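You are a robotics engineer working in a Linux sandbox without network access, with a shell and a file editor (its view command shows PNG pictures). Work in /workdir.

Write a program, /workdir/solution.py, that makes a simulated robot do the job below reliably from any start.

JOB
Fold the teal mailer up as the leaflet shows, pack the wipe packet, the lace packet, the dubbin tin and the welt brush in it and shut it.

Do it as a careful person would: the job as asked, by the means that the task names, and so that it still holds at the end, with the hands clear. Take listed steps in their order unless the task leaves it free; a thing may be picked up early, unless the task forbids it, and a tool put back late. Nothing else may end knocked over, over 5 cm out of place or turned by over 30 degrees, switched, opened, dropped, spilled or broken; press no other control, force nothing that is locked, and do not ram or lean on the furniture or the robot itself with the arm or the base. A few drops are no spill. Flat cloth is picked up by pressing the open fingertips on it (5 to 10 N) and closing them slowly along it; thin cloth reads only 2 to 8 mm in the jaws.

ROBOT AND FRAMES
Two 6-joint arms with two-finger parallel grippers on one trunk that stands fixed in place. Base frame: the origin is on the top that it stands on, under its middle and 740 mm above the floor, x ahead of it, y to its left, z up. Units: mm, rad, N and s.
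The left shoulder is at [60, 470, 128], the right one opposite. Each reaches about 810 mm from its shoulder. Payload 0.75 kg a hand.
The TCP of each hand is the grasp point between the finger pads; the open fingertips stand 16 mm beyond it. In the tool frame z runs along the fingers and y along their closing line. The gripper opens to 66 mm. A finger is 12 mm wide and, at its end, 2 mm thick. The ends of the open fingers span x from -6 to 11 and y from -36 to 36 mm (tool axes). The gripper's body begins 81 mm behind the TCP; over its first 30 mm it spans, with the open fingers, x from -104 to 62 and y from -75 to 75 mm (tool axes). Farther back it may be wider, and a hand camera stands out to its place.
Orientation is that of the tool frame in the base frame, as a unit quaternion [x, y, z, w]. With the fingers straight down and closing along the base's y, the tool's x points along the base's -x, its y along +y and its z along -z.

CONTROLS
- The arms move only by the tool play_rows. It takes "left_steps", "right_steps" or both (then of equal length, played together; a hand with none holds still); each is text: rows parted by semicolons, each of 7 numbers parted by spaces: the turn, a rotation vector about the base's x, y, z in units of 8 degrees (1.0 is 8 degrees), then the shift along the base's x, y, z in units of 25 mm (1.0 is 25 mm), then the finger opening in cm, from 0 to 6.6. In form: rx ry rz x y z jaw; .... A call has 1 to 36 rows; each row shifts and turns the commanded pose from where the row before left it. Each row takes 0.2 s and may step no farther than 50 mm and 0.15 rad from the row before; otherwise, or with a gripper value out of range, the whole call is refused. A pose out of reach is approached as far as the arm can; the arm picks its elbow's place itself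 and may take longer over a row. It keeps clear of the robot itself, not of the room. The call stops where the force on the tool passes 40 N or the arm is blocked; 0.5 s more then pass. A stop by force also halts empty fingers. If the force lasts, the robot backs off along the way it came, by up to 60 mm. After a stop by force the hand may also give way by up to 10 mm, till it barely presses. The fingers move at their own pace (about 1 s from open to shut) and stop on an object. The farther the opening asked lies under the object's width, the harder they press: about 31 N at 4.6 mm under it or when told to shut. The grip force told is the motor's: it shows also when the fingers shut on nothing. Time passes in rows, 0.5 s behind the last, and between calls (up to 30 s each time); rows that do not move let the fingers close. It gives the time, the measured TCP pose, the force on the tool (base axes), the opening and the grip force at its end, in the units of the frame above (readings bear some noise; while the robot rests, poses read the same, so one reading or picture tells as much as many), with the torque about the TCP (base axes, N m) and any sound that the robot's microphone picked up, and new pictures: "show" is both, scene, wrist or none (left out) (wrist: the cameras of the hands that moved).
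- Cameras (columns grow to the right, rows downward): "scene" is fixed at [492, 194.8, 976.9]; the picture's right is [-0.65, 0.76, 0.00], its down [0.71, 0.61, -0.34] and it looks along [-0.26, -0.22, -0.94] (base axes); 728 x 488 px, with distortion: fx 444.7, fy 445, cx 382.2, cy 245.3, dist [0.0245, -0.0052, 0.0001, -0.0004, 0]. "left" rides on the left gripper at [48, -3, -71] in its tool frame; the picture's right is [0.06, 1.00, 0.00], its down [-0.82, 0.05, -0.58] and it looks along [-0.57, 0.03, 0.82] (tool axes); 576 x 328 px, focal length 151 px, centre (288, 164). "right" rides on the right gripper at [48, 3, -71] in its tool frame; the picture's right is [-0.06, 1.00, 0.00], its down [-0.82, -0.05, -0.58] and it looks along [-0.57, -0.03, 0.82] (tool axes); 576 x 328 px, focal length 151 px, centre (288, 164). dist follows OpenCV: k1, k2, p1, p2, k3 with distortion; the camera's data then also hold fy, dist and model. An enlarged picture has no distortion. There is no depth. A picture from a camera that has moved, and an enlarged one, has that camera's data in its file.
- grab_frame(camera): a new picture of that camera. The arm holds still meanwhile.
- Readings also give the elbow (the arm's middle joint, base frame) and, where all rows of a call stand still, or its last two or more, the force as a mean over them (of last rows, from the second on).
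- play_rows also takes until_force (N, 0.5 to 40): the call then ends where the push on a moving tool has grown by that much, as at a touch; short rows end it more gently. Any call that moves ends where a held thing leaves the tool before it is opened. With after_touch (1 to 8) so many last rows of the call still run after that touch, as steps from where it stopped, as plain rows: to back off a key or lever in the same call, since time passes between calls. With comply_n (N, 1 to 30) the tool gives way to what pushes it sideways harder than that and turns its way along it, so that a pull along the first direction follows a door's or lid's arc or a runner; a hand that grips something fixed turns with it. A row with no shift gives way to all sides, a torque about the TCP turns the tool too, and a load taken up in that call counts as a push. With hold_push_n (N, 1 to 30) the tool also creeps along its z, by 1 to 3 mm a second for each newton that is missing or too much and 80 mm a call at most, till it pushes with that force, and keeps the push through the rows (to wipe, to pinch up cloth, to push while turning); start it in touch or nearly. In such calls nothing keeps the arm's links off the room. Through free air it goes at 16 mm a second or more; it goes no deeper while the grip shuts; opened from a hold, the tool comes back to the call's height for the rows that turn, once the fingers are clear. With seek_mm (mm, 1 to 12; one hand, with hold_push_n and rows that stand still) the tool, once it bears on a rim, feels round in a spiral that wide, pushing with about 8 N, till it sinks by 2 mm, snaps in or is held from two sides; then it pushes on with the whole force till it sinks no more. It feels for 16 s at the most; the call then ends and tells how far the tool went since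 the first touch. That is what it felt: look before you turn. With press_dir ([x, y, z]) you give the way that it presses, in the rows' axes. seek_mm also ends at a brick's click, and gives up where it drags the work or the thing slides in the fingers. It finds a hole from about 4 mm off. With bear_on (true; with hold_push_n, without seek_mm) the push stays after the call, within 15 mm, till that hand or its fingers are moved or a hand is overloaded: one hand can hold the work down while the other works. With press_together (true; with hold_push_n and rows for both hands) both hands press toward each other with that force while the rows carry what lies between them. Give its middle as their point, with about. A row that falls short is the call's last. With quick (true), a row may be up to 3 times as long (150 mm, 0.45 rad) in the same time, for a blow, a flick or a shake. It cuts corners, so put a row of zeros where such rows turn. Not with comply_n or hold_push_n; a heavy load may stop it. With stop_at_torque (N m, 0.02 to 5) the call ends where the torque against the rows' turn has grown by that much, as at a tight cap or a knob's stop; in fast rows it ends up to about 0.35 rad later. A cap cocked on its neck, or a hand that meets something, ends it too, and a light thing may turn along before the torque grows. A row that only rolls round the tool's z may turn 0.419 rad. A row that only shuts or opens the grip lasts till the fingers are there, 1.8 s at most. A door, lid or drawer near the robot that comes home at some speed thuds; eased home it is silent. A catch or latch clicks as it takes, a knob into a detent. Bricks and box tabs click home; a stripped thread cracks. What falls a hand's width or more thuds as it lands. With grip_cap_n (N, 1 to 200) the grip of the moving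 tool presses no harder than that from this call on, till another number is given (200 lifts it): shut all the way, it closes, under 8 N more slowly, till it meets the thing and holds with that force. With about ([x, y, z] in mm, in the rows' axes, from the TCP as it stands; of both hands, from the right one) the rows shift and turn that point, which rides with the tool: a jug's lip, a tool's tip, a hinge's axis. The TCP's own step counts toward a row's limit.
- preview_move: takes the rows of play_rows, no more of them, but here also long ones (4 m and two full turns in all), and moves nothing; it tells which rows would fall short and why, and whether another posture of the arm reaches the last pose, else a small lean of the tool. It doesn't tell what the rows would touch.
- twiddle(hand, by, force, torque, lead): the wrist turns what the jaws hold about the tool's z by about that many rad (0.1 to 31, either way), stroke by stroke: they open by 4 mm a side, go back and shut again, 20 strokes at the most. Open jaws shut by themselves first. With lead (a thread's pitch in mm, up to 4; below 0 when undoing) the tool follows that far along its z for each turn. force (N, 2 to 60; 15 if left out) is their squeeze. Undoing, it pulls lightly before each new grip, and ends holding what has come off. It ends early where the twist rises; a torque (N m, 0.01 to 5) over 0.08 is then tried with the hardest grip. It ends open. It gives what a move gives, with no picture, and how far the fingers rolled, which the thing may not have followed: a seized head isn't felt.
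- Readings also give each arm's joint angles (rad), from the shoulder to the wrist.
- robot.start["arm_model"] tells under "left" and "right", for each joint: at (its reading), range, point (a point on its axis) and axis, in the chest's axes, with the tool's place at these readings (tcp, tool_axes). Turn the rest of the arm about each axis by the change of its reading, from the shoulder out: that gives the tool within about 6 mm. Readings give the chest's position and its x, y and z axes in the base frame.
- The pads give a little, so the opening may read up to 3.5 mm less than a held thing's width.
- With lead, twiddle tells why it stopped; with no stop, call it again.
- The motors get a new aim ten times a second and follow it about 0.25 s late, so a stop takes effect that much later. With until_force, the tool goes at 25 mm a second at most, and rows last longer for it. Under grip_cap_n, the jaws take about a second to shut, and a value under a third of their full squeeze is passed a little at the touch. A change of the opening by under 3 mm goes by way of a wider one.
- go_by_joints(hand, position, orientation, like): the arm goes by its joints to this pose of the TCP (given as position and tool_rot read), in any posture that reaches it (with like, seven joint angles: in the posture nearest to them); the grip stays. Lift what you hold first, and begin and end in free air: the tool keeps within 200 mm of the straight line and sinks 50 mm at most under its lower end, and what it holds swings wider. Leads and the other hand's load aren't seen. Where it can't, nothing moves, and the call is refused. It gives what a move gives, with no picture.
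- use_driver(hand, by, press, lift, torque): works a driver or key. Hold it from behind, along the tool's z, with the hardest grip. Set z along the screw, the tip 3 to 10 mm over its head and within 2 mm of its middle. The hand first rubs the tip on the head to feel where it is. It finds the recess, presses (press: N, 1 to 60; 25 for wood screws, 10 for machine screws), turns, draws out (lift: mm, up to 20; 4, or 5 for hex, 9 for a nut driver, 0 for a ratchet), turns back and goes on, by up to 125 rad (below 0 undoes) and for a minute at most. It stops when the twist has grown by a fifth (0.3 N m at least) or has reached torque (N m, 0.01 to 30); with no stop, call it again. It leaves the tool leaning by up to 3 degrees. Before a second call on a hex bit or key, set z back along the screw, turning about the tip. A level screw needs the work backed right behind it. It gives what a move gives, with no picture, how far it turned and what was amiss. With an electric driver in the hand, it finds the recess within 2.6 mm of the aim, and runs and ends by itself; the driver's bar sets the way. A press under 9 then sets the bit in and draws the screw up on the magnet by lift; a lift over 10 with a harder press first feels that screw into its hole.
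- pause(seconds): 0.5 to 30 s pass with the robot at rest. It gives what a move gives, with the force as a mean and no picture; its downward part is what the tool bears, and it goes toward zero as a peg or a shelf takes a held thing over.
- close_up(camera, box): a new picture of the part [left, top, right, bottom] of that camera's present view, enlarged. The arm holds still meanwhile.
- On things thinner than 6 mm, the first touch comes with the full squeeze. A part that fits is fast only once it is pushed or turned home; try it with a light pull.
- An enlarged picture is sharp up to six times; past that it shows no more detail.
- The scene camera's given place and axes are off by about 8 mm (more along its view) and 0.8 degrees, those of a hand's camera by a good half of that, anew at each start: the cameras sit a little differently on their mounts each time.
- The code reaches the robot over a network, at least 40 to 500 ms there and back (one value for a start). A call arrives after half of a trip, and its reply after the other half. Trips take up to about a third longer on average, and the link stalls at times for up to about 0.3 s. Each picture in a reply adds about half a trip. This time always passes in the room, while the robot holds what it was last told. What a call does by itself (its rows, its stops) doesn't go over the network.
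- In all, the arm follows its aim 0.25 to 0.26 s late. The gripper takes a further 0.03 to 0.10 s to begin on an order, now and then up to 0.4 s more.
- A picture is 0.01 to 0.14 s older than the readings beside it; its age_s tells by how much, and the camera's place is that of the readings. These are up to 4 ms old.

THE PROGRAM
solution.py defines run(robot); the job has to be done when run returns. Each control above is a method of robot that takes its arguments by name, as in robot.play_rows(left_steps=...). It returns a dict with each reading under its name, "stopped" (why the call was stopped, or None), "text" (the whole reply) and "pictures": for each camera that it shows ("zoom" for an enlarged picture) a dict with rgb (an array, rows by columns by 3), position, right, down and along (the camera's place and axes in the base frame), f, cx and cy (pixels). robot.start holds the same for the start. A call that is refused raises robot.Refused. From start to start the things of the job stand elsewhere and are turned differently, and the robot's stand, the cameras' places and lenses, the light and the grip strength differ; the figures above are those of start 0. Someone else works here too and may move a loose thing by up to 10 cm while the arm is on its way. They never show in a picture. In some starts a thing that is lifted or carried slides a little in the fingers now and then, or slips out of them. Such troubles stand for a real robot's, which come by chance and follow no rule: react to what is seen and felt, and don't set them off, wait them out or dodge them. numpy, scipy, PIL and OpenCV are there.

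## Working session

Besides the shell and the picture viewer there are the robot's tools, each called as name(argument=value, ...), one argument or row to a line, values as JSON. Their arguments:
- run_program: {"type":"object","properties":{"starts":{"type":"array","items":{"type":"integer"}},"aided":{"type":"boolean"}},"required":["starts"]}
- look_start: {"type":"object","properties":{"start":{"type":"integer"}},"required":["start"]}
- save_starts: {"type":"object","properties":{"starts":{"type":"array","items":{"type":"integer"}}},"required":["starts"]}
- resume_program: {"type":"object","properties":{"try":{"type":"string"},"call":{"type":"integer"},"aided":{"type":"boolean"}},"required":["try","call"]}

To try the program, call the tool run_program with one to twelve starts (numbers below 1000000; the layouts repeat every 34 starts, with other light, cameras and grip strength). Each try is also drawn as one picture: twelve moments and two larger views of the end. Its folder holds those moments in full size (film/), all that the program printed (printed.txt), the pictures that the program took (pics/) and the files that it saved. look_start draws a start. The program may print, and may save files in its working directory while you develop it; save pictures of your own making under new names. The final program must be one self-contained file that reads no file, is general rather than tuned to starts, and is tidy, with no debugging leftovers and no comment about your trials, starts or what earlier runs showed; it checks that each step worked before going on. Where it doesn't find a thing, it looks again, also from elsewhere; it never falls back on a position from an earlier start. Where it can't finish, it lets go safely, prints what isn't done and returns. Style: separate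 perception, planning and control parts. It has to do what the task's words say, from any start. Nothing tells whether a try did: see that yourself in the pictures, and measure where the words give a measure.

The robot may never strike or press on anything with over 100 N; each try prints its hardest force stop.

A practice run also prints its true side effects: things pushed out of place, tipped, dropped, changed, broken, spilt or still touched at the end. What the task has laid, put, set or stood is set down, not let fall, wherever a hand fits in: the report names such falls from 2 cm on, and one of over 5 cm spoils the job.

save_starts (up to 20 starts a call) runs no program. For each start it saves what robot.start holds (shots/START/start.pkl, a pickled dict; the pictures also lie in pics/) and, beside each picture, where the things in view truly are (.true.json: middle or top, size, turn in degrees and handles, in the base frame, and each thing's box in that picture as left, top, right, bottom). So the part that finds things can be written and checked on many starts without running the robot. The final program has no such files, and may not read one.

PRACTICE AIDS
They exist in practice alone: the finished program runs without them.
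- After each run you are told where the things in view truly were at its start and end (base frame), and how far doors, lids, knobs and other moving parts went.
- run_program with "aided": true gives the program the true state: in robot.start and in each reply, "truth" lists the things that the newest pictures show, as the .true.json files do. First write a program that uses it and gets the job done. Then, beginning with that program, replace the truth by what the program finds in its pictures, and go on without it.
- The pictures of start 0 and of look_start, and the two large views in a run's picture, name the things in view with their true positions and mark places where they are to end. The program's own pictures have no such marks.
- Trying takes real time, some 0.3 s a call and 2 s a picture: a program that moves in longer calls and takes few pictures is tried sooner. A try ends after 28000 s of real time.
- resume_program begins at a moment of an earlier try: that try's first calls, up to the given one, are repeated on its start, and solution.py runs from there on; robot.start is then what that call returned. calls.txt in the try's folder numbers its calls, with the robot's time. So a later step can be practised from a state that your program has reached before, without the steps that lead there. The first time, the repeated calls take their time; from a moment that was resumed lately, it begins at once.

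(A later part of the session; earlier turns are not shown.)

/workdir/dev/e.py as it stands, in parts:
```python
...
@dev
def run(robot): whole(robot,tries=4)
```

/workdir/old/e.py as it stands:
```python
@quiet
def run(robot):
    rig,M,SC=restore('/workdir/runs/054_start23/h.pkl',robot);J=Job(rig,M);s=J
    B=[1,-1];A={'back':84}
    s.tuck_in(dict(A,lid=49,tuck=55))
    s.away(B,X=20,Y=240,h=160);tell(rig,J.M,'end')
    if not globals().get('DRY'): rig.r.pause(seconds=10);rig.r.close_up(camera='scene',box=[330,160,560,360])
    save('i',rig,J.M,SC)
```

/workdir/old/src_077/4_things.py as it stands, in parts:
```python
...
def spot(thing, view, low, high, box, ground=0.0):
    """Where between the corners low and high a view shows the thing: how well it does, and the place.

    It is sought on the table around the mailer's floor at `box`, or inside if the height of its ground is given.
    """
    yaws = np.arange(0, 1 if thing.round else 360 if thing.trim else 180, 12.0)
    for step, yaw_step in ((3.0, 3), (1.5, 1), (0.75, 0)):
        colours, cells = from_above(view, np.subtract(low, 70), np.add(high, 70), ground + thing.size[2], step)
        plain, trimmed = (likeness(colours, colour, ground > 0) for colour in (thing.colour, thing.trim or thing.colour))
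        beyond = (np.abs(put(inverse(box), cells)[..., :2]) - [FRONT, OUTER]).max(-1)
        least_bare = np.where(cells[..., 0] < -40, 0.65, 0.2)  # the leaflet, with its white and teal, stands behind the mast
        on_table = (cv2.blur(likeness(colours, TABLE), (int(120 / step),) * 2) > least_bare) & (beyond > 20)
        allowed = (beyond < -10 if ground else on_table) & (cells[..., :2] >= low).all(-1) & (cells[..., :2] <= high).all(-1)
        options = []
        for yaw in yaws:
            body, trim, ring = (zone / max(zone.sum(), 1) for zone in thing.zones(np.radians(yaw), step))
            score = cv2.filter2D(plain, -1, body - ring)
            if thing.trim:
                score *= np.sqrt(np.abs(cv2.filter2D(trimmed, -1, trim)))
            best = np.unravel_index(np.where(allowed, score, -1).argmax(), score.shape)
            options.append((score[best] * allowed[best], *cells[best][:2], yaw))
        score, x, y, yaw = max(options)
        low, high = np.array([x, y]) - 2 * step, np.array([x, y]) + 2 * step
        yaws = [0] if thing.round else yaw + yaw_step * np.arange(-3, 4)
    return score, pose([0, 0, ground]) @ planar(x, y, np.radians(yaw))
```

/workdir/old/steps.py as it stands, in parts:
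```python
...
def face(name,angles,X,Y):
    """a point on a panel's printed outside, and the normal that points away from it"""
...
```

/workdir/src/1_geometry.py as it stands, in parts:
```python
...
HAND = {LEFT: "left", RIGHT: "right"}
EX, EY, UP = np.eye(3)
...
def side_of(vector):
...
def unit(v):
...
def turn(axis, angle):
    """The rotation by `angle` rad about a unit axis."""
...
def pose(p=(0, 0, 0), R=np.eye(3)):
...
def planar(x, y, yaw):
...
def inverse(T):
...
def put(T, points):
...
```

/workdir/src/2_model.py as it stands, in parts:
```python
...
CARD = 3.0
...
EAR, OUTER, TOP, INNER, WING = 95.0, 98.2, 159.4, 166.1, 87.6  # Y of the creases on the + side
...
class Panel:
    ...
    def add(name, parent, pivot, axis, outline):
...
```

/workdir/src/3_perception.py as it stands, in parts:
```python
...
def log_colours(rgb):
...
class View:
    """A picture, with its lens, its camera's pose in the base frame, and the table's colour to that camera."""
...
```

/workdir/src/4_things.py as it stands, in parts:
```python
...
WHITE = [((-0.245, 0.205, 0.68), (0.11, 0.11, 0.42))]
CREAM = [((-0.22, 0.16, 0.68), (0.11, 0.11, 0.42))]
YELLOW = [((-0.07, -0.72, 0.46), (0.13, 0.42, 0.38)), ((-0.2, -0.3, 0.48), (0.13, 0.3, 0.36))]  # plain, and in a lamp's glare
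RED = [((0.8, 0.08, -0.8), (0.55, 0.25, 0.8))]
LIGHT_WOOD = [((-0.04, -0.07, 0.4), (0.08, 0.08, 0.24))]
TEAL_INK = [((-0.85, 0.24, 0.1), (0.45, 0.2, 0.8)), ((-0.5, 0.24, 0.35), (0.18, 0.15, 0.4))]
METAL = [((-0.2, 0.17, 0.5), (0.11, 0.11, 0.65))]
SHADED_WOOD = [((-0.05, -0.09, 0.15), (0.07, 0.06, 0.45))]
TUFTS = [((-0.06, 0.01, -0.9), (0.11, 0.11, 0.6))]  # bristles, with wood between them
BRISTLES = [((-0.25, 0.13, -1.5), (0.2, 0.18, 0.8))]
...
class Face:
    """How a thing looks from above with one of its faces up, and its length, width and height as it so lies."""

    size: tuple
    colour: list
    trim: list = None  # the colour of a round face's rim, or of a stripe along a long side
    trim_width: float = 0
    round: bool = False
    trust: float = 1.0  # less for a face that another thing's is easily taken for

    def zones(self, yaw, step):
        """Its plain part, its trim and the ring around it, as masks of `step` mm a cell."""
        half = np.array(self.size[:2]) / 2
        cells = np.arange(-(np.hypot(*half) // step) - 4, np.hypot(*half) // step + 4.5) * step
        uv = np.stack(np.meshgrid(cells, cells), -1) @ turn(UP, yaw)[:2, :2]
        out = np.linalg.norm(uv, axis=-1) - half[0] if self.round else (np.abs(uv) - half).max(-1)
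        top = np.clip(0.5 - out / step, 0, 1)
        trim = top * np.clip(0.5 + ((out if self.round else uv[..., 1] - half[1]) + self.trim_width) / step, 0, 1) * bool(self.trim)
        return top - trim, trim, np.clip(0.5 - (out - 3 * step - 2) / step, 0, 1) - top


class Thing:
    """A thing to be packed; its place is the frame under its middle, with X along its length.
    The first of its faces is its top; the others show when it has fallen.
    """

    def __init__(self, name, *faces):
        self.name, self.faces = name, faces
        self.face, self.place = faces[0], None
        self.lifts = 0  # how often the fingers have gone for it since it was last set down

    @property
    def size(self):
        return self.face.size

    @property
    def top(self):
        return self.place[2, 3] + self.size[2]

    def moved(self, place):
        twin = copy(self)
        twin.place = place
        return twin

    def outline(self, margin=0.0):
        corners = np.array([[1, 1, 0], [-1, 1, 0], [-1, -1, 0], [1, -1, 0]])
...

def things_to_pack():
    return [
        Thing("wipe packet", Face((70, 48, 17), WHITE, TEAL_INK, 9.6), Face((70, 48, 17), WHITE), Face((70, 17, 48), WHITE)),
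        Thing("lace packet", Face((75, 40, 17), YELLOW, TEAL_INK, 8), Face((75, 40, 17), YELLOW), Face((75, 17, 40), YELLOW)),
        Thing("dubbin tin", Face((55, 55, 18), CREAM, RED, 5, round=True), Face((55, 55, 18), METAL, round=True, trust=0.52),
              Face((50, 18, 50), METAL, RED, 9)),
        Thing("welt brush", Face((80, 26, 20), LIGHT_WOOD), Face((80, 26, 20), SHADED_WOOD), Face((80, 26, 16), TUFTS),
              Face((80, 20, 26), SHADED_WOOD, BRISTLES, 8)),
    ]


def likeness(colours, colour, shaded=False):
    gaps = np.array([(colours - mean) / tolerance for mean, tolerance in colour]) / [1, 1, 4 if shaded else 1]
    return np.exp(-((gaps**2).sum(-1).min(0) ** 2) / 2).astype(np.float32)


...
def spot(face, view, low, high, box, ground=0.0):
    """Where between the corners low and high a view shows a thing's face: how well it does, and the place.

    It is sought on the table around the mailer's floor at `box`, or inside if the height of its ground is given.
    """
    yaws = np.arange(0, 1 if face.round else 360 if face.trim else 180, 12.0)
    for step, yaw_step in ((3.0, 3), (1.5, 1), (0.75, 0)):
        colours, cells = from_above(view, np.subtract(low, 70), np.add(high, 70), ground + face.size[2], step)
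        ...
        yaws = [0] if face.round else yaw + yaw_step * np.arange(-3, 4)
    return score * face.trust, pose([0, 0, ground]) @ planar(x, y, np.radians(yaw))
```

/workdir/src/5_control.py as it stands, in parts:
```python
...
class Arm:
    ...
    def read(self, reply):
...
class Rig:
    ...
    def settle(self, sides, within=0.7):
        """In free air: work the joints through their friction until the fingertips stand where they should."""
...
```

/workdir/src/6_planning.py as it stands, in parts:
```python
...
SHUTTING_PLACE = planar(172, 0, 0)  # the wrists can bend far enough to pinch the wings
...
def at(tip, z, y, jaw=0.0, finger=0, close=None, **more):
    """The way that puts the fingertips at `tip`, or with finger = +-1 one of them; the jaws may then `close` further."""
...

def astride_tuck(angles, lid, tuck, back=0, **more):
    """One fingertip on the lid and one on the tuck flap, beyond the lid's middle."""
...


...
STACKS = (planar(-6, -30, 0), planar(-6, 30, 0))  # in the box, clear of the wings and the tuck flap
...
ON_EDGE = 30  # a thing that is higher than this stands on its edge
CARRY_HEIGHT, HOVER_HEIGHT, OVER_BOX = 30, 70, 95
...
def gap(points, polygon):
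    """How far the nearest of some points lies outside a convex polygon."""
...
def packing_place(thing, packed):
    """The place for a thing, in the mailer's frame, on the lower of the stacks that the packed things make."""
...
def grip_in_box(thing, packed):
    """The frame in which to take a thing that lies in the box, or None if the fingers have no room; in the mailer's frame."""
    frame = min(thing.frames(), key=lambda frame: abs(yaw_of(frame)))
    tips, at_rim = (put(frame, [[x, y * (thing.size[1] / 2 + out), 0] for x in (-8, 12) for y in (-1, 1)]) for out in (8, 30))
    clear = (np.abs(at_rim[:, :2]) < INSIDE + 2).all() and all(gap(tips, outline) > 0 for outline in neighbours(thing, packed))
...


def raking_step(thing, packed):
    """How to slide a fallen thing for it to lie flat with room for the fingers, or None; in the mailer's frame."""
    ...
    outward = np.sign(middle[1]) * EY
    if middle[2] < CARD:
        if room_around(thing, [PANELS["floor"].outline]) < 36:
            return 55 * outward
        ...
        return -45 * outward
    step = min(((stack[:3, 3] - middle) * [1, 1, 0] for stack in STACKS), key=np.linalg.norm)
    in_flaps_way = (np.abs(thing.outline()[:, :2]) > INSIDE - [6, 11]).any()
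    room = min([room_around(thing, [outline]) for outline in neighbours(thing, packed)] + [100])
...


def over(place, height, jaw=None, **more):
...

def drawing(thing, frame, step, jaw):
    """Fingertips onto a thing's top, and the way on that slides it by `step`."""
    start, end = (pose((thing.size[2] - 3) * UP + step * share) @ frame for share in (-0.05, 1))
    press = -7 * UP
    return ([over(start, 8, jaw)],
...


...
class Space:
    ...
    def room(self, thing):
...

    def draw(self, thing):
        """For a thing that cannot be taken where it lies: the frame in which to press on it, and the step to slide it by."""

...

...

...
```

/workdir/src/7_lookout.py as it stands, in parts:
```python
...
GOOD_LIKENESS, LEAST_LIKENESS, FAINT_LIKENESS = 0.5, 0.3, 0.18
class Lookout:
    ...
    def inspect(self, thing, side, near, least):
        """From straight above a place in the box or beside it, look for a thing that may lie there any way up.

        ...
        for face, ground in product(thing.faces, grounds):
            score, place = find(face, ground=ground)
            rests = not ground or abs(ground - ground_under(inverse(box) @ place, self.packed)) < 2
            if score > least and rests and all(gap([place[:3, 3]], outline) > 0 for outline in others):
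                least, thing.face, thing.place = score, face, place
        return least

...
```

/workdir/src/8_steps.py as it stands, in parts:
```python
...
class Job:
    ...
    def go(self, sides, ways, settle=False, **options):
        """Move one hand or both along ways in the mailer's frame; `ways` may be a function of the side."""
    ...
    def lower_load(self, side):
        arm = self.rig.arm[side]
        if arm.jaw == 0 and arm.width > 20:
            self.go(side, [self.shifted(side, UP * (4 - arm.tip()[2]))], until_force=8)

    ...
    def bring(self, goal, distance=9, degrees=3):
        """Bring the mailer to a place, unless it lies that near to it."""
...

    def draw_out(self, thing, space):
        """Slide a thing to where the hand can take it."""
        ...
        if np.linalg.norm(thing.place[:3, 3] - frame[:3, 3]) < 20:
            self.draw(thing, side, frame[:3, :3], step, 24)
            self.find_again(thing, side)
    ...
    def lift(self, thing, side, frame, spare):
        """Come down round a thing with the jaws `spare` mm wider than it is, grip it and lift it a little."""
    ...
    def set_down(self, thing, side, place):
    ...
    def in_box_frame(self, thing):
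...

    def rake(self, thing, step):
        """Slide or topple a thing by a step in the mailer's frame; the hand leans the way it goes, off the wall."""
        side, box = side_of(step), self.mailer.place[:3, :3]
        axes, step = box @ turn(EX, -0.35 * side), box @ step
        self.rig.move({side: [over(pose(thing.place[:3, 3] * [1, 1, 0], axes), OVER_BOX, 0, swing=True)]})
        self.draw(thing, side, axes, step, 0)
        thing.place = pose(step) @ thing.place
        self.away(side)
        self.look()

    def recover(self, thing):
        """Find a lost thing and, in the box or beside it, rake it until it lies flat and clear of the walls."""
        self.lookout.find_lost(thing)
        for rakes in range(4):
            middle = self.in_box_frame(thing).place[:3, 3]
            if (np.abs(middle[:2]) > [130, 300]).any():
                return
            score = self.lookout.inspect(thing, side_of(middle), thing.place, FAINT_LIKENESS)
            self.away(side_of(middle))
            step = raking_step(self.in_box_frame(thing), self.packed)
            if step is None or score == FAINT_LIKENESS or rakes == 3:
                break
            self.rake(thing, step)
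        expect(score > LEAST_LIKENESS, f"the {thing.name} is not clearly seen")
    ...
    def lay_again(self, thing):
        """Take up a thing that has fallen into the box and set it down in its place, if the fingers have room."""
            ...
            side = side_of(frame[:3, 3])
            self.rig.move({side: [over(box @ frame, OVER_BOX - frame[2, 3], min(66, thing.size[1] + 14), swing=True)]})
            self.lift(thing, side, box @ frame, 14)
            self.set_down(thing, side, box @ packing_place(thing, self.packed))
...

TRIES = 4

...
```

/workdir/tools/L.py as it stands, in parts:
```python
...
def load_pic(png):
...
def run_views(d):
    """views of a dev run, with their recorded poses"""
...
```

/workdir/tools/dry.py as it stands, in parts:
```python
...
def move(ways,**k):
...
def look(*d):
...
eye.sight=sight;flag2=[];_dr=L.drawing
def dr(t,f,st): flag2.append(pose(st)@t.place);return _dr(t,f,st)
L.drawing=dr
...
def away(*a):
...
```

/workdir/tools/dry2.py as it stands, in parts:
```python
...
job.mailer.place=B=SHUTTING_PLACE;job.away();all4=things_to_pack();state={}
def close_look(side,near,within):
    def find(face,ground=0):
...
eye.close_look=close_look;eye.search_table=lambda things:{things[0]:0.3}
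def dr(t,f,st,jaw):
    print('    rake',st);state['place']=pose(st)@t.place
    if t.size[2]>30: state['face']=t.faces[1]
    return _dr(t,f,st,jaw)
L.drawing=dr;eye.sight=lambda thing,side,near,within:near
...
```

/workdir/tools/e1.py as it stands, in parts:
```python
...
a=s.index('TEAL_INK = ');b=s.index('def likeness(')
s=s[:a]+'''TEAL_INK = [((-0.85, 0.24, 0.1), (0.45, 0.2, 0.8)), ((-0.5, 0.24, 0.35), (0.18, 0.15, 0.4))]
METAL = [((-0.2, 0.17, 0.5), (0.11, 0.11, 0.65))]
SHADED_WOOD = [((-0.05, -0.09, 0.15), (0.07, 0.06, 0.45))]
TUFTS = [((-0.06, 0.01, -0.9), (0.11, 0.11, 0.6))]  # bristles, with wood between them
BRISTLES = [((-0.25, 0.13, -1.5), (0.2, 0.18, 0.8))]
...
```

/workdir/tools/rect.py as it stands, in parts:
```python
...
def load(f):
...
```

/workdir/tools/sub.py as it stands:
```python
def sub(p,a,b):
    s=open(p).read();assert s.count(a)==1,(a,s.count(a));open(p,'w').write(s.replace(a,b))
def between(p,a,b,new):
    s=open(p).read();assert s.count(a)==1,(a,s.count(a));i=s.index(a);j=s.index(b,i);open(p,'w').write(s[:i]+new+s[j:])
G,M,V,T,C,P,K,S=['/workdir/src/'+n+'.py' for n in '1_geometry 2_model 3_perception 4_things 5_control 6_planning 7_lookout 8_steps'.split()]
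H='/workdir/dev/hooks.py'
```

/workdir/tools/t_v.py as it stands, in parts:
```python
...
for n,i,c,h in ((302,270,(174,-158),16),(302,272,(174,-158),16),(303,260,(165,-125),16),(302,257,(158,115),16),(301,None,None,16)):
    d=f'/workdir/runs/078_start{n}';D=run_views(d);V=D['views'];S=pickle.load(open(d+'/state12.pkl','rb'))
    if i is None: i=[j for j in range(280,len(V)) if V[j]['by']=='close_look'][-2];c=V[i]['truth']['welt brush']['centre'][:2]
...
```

View /workdir/view/a.png

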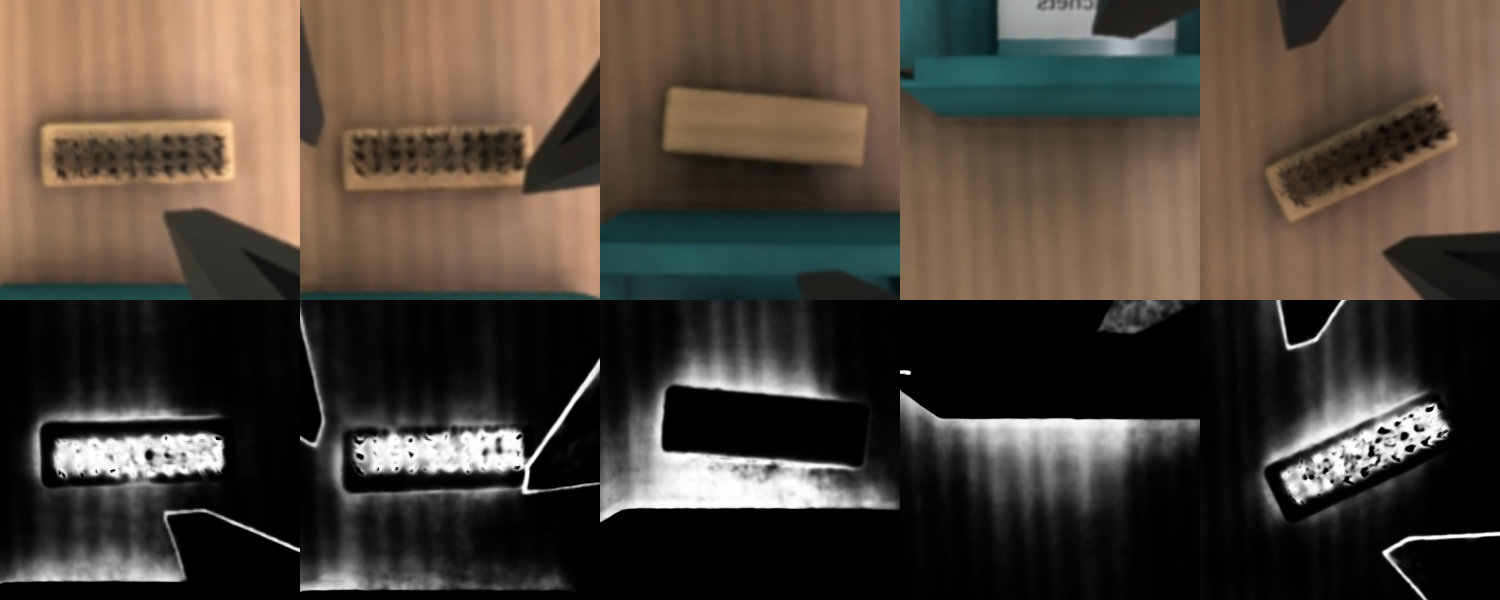

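```bash
cd /workdir/tools; cat > e4.py <<'EOF'
from sub import *
sub(T,'''    trim: list = None  # the colour of a round face's rim, or of a stripe along a long side
    trim_width: float = 0
    round: bool = False
''','''    trim: list = None  # the colour of its rim, or of a stripe along a long side
    rim: float = 0
    stripe: float = 0
    round: bool = False
''')
sub(T,'''        trim = top * np.clip(0.5 + ((out if self.round else uv[..., 1] - half[1]) + self.trim_width) / step, 0, 1) * bool(self.trim)
''','''        into_trim = out + self.rim if self.rim else uv[..., 1] - half[1] + self.stripe
        trim = top * np.clip(0.5 + into_trim / step, 0, 1) * bool(self.trim)
''')
sub(T,'360 if face.trim else 180','360 if face.stripe else 180')
between(T,'def things_to_pack','def likeness','''def things_to_pack():
    return [
        Thing("wipe packet", Face((70, 48, 17), WHITE, TEAL_INK, stripe=9.6), Face((70, 48, 17), WHITE), Face((70, 17, 48), WHITE)),
        Thing("lace packet", Face((75, 40, 17), YELLOW, TEAL_INK, stripe=8), Face((75, 40, 17), YELLOW), Face((75, 17, 40), YELLOW)),
        Thing("dubbin tin", Face((55, 55, 18), CREAM, RED, rim=5, round=True), Face((55, 55, 18), METAL, round=True, trust=0.52),
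              Face((46, 9, 50), RED, trust=0.7)),
        Thing("welt brush", Face((80, 26, 20), LIGHT_WOOD), Face((80, 26, 20), SHADED_WOOD),
              Face((80, 26, 17), TUFTS, LIGHT_WOOD + SHADED_WOOD, rim=4.5), Face((80, 20, 26), SHADED_WOOD, BRISTLES, stripe=8)),
    ]


''')
sub(K,'''            score, place = find(face, ground=ground)
''','''            score, place = find(face, ground=ground)
            if ground:  # against the teal card it is not clear on which side a stripe lies
                place = place @ planar(0, -face.stripe / 2, 0)
''')
sub(P,'''def drawing(thing, frame, step, jaw):
    """Fingertips onto a thing's top, and the way on that slides it by `step`."""
    start, end = (pose((thing.size[2] - 3) * UP + step * share) @ frame for share in (-0.05, 1))
''','''def drawing(thing, frame, step, jaw, behind):
    """Fingertips onto a thing's top, `behind` mm short of its middle, and the way on that slides it by `step`."""
    start, end = (pose((thing.size[2] - 3) * UP + shift) @ frame for shift in (-behind * unit(step), step))
''')
sub(P,'for out in (8, 30))','for out in (8, 32))')
sub(P,'''def astride_tuck(''','''def beside_side_wall():
    """Shut fingers that keep the box from sliding toward them."""

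    def beside(Y, height, **more):
        return at((0, Y, height), (-0.2, -0.8, -1), EY, **more)

    return [beside(165, 100, swing=True), beside(115, 30), beside(OUTER + 4, 25, speed=30)]


def astride_tuck(''')
between(S,'    def draw(self, thing','    def draw_out','''    def draw(self, thing, side, axes, step, jaw, behind):
        """Press the fingertips on a thing's top, with the hand turned to these axes, and slide it by a step."""
        ready, draw = drawing(thing, pose(thing.place[:3, 3], axes), step, jaw, behind)
        self.rig.move({side: ready})
        self.rig.settle([side])
        self.rig.move({side: draw})

''')
sub(S,'step, 24)','step, 24, 3)')
between(S,'    def rake(self','    def recover','''    def rake(self, thing, step):
        """Slide or topple a thing by a step in the mailer's frame; the hand leans the way it goes, off the wall."""
        ahead, inside, box = side_of(step), thing.place[2, 3] >= CARD, self.mailer.place[:3, :3]
        side, axes, step = -ahead if inside else ahead, box @ turn(EX, -0.35 * ahead), box @ step
        if inside:
            self.go(ahead, beside_side_wall())
        self.rig.move({side: [over(pose(thing.place[:3, 3] * [1, 1, 0], axes), OVER_BOX, 0, swing=True)]})
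        self.draw(thing, side, axes, step, 0, 6 * (thing.size[2] < ON_EDGE))
        thing.place = pose(step) @ thing.place
        self.away(side)
        if inside:
            self.go(ahead, beside_side_wall()[1::-1])
            self.away(ahead)
        self.look()

''')
s=open(S).read();s=s.replace('thing.size[1] + 14','thing.size[1] + 18').replace('box @ frame, 14)','box @ frame, 18)');open(S,'w').write(s)
EOF
python3 e4.py; rm e4.py; sed -i 's/def dr(t,f,st,jaw):/def dr(t,f,st,jaw,b):/; s/return _dr(t,f,st,jaw)/return _dr(t,f,st,jaw,b)/' dry2.py; sed -i 's/def dr(t,f,st): flag2.append(pose(st)@t.place);return _dr(t,f,st)/def dr(t,f,st,*a): flag2.append(pose(st)@t.place);return _dr(t,f,st,*a)/' dry.py; python3 dry2.py 23 2>&1 | uniq | cut -c1-150 | head -70
cat > t_faces2.py <<'EOF'
"""all faces on the close views of run 078 for one thing: best option vs truth"""
from L import *
name=sys.argv[1];runs=sys.argv[2] if len(sys.argv)>2 else '078_*'
for d in sorted(glob.glob('/workdir/runs/'+runs)):
    D=run_views(d);S=pickle.load(open(d+'/state12.pkl','rb'));V=D['views'];thing=[t for t in things_to_pack() if t.name.startswith(name)][0];k=[t.name for t in things_to_pack()].index(thing.name)
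    lo,hi=[pickle.load(open(d+f'/state{12+k+j}.pkl','rb'))['call'] for j in (0,1)];seen=set()
    for j,r in enumerate(V):
        if r['by']!='close_look' or not lo<r['call']<=hi or r['pose'][2,3]<170: continue
        box=[x for x in D['looks'] if x['first']<j][-1]['place'];t=r['truth'][thing.name];c=np.array(t['centre'],float);cam=put(inverse(box),r['pose'][:3,3])
        key=(*np.round(cam[:2]/15),*np.round(c/5))
        if key in seen or abs(cam[1])>200 and np.linalg.norm(c[:2]-r['pose'][:2,3])>100: continue
        seen.add(key);mid=r['pose'][:2,3]+[20,0];out=[]
        v=View(load_pic(r['file']),table=S['lens'][HAND[r['side']]]['table']);v.pose=r['pose']
        for i,f in enumerate(thing.faces):
            for g in (0,) if abs(cam[1])>95 else (3,20):
                sc,P=spot(f,v,mid-70,mid+70,box,g);out.append((sc,f"f{i}g{g} {sc:.2f} e{np.linalg.norm(P[:2,3]-c[:2]):.0f}"))
        out=sorted(out)[::-1]
        if out[0][0]>0.18 or np.abs(c[:2]-mid).max()<60: print(d[-3:],j,'camY %.0f'%cam[1],put(inverse(box),c).round(),t['tilt'],' | '.join(o[1] for o in out[:3]))
EOF
(python3 t_faces2.py welt > /tmp/w.txt &  python3 t_faces2.py dubbin > /tmp/d.txt; wait); cat /tmp/w.txt /tmp/d.txt
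```

```text
   away:66 swing l+r jump
wipe packet 0 -3 134 0
    rake [ 0. 55.  0.]
    -> [ -6. -30.   3.] lifts 0
lace packet 0 3 63 3
    rake [ -9.1 -29.    0. ]
   draw:358 l gap 24
   rise:62 l gap 22
    -> [-6. 30.  3.] lifts 0
dubbin tin 1 0 -166 0
    -> [ -6. -30.  20.] lifts 0
welt brush 0 -4 -31 38
    -> [-6. 30. 20.] lifts 0
lace packet 2 -3 122 0
    rake [ 0. 55.  0.]
    -> [-6. 30.  3.] lifts 0
dubbin tin 1 -7 -30 20
    -> [ -6. -30.  20.] lifts 0
welt brush 2 -37 -277 0
    -> [-6. 30. 20.] lifts 0
wipe packet 2 3 62 3
    rake [  0. -45.   0.]
   draw:358 l gap 13
    -> [ -6. -30.   3.] lifts 0
welt brush 0 -5 -78 3
    rake [-0.3 15.5  0. ]
    -> [ -5.3 -62.5   3. ] lifts 1
dubbin tin 2 1 -117 0
    rake [  0. -55.   0.]
    -> [ -6. -30.  20.] lifts 0
welt brush 3 -3 -116 0
    rake [  0. -55.   0.]
    -> [-6. 30. 20.] lifts 0
dubbin tin 2 0 -75 3
    rake [ 0. 45.  0.]
   draw:358 r gap 13
    -> [  0. -30.   3.] lifts 1
wipe packet 0 15 10 3
   rake:419 swing r gap 5 q4 1.34..2.15
    rake [-23.4  24.2   0. ]
   draw:356 r gap 3
  !! draw:358 the right hand cannot reach [170.  37.  58.]
   rise:62 r gap 4 q4 1.95..2.15
    -> [ -6. -30.   3.] lifts 0
lace packet 2 -40 200 0
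    rake [-42.3  15.4   0. ]
    -> [-6. 30.  3.] lifts 0
welt brush 0 -60 -135 0
   rake:419 swing r wing- 2
    rake [  0. -55.   0.]
   draw:356 r lid 14 wing- 11
   draw:358 r lid 13 wing- 11
    rake [45.  0.  0.]
  !!! the welt brush does not keep its place
300 245 camY 31 [ -4. -15.  48.] 0 f1g20 0.60 e9 | f0g20 0.57 e9 | f1g3 0.50 e17
300 248 camY -34 [ -4. -15.  48.] 0 f1g20 0.75 e3 | f0g20 0.72 e2 | f1g3 0.53 e6
300 249 camY -14 [ -4. -15.  48.] 0 f1g20 0.77 e3 | f0g20 0.69 e7 | f1g3 0.53 e6
300 250 camY 32 [-4. 23. 16.] 90 f3g3 0.60 e2 | f3g20 0.43 e8 | f0g3 0.41 e5
301 303 camY -224 [  -4. -228.   10.] 180 f2g0 0.24 e4 | f1g0 0.20 e6 | f0g0 0.06 e4
301 306 camY -222 [  -4. -228.   10.] 180 f2g0 0.27 e3 | f1g0 0.20 e5 | f3g0 0.06 e39
301 308 camY -22 [ -5. -32.  30.] 180 f2g20 0.55 e3 | f2g3 0.44 e12 | f0g3 0.29 e7
302 260 camY -127 [   3. -117.   10.] 0 f1g0 0.59 e4 | f2g0 0.19 e22 | f3g0 0.15 e16
302 266 camY -167 [   2. -138.   13.] 90 f3g0 0.54 e4 | f1g0 0.41 e5 | f0g0 0.32 e3
302 270 camY -188 [   2. -158.   10.] 180 f2g0 0.30 e6 | f1g0 0.20 e7 | f3g0 0.11 e9
302 297 camY -127 [   2. -158.   10.] 180 f2g0 0.27 e43 | f1g0 0.10 e37 | f3g0 0.05 e36
302 299 camY -142 [   2. -158.   10.] 180 f2g0 0.18 e42 | f1g0 0.13 e40 | f3g0 0.06 e34
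302 303 camY -197 [  46. -175.   13.] 90 f3g0 0.49 e6 | f0g0 0.34 e8 | f1g0 0.32 e8
302 305 camY 34 [ 0.  9. 13.] 0 f0g3 0.83 e6 | f1g3 0.82 e6 | f0g20 0.68 e10
302 329 camY -32 [ 0.  9. 13.] 0 f0g3 0.76 e5 | f1g3 0.64 e5 | f0g20 0.63 e10
302 330 camY 11 [ 0.  9. 13.] 0 f0g3 0.82 e6 | f1g3 0.81 e6 | f1g20 0.67 e11
303 260 camY -129 [   1. -135.   10.] 0 f1g0 0.87 e4 | f0g0 0.51 e4 | f2g0 0.40 e24
303 264 camY -183 [   2. -190.   10.] 0 f1g0 0.88 e4 | f0g0 0.88 e3 | f2g0 0.21 e23
303 266 camY 36 [-3. 29. 30.] 0 f0g20 0.88 e3 | f1g20 0.87 e3 | f1g3 0.74 e4
304 243 camY -135 [  2. -77.  16.] 90 f1g0 0.05 e113 | f2g0 0.04 e63 | f0g0 0.02 e36
304 244 camY -39 [  2. -77.  16.] 90 f3g3 0.53 e4 | f3g20 0.40 e11 | f0g3 0.30 e3
304 245 camY -76 [  2. -77.  16.] 90 f3g3 0.35 e2 | f0g3 0.27 e4 | f3g20 0.26 e9
304 249 camY -68 [  2. -73.  16.] 72 f3g3 0.35 e5 | f0g3 0.32 e2 | f0g20 0.26 e4
304 253 camY -66 [  3. -73.  16.] 72 f3g3 0.36 e4 | f0g3 0.32 e2 | f3g20 0.26 e7
304 257 camY -67 [ 13. -67.  13.] 0 f0g3 0.72 e3 | f2g3 0.64 e3 | f0g20 0.59 e9
305 243 camY -277 [   4. -282.   10.] 0 f1g0 0.91 e2 | f0g0 0.84 e2 | f2g0 0.20 e21
305 245 camY 32 [-5. 28. 30.] 0 f1g20 0.89 e3 | f0g20 0.88 e2 | f1g3 0.75 e2
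300 216 camY -253 [   2. -253.    9.] 0 f0g0 0.73 e2 | f1g0 0.33 e6 | f2g0 0.17 e24
300 218 camY -25 [ -4. -29.  29.] 0 f0g3 0.60 e1 | f0g20 0.59 e1 | f1g3 0.37 e3
301 221 camY 35 [-37. -80.  30.] 88 f1g20 0.31 e61 | f1g3 0.29 e53 | f2g20 0.09 e40
301 223 camY -123 [-37. -80.  30.] 88 f2g0 0.12 e23 | f1g0 0.00 e163 | f0g0 0.00 e162
301 224 camY -29 [-37. -80.  30.] 88 f2g3 0.44 e8 | f2g20 0.40 e12 | f1g20 0.28 e65
301 225 camY -16 [-37. -80.  30.] 88 f2g3 0.38 e8 | f2g20 0.36 e13 | f1g20 0.28 e65
301 249 camY -29 [-38. -80.  30.] 88 f2g3 0.44 e8 | f2g20 0.40 e15 | f1g20 0.28 e55
302 225 camY -127 [   1. -131.    9.] 0 f0g0 0.69 e4 | f1g0 0.33 e8 | f2g0 0.18 e26
302 229 camY -181 [   3. -188.    9.] 0 f0g0 0.75 e5 | f1g0 0.33 e8 | f2g0 0.18 e28
302 231 camY -27 [  0. -30.  29.] 0 f0g20 0.82 e5 | f0g3 0.68 e3 | f1g3 0.39 e1
303 237 camY 31 [   4. -185.    9.] 180 f1g20 0.28 e231 | f1g3 0.28 e233 | f0g3 0.02 e233
303 238 camY -227 [   4. -185.    9.] 180 f1g0 0.36 e3 | f0g0 0.13 e5 | f2g0 0.03 e125
303 239 camY -127 [   4. -185.    9.] 180 f1g0 0.44 e4 | f0g0 0.21 e7 | f2g0 0.08 e36
303 240 camY -31 [   4. -185.    9.] 180 f1g20 0.33 e227 | f1g3 0.29 e230 | f0g20 0.01 e226
303 241 camY -179 [   4. -185.    9.] 180 f1g0 0.43 e4 | f2g0 0.02 e67 | f0g0 0.02 e2
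303 243 camY -26 [ -2. -33.  29.] 180 f1g20 0.45 e4 | f1g3 0.39 e1 | f0g20 0.05 e5
304 207 camY 29 [  3. -28.  29.] 0 f0g3 0.42 e4 | f0g20 0.38 e1 | f1g3 0.29 e8
304 210 camY -39 [  3. -28.  29.] 0 f0g3 0.64 e4 | f0g20 0.61 e3 | f1g3 0.38 e7
304 211 camY -27 [  3. -28.  29.] 0 f0g3 0.65 e3 | f0g20 0.62 e3 | f1g3 0.37 e6
304 212 camY -32 [ -5. -32.  29.] 0 f0g3 0.63 e1 | f0g20 0.53 e3 | f1g3 0.32 e2
305 221 camY 31 [  1. -55.  29.] 180 f1g20 0.23 e36 | f1g3 0.21 e33 | f0g3 0.04 e36
305 224 camY -33 [  1. -55.  29.] 180 f1g3 0.32 e3 | f1g20 0.30 e4 | f0g3 0.03 e3
305 225 camY -56 [  1. -55.  29.] 180 f1g3 0.30 e4 | f1g20 0.28 e4 | f0g3 0.03 e4
305 229 camY -27 [ -7. -33.  29.] 180 f1g20 0.34 e5 | f1g3 0.24 e18 | f0g20 0.03 e5
305 230 camY -30 [-11. -31.  29.] 180 f1g20 0.32 e4 | f1g3 0.29 e2 | f0g3 0.03 e2
```

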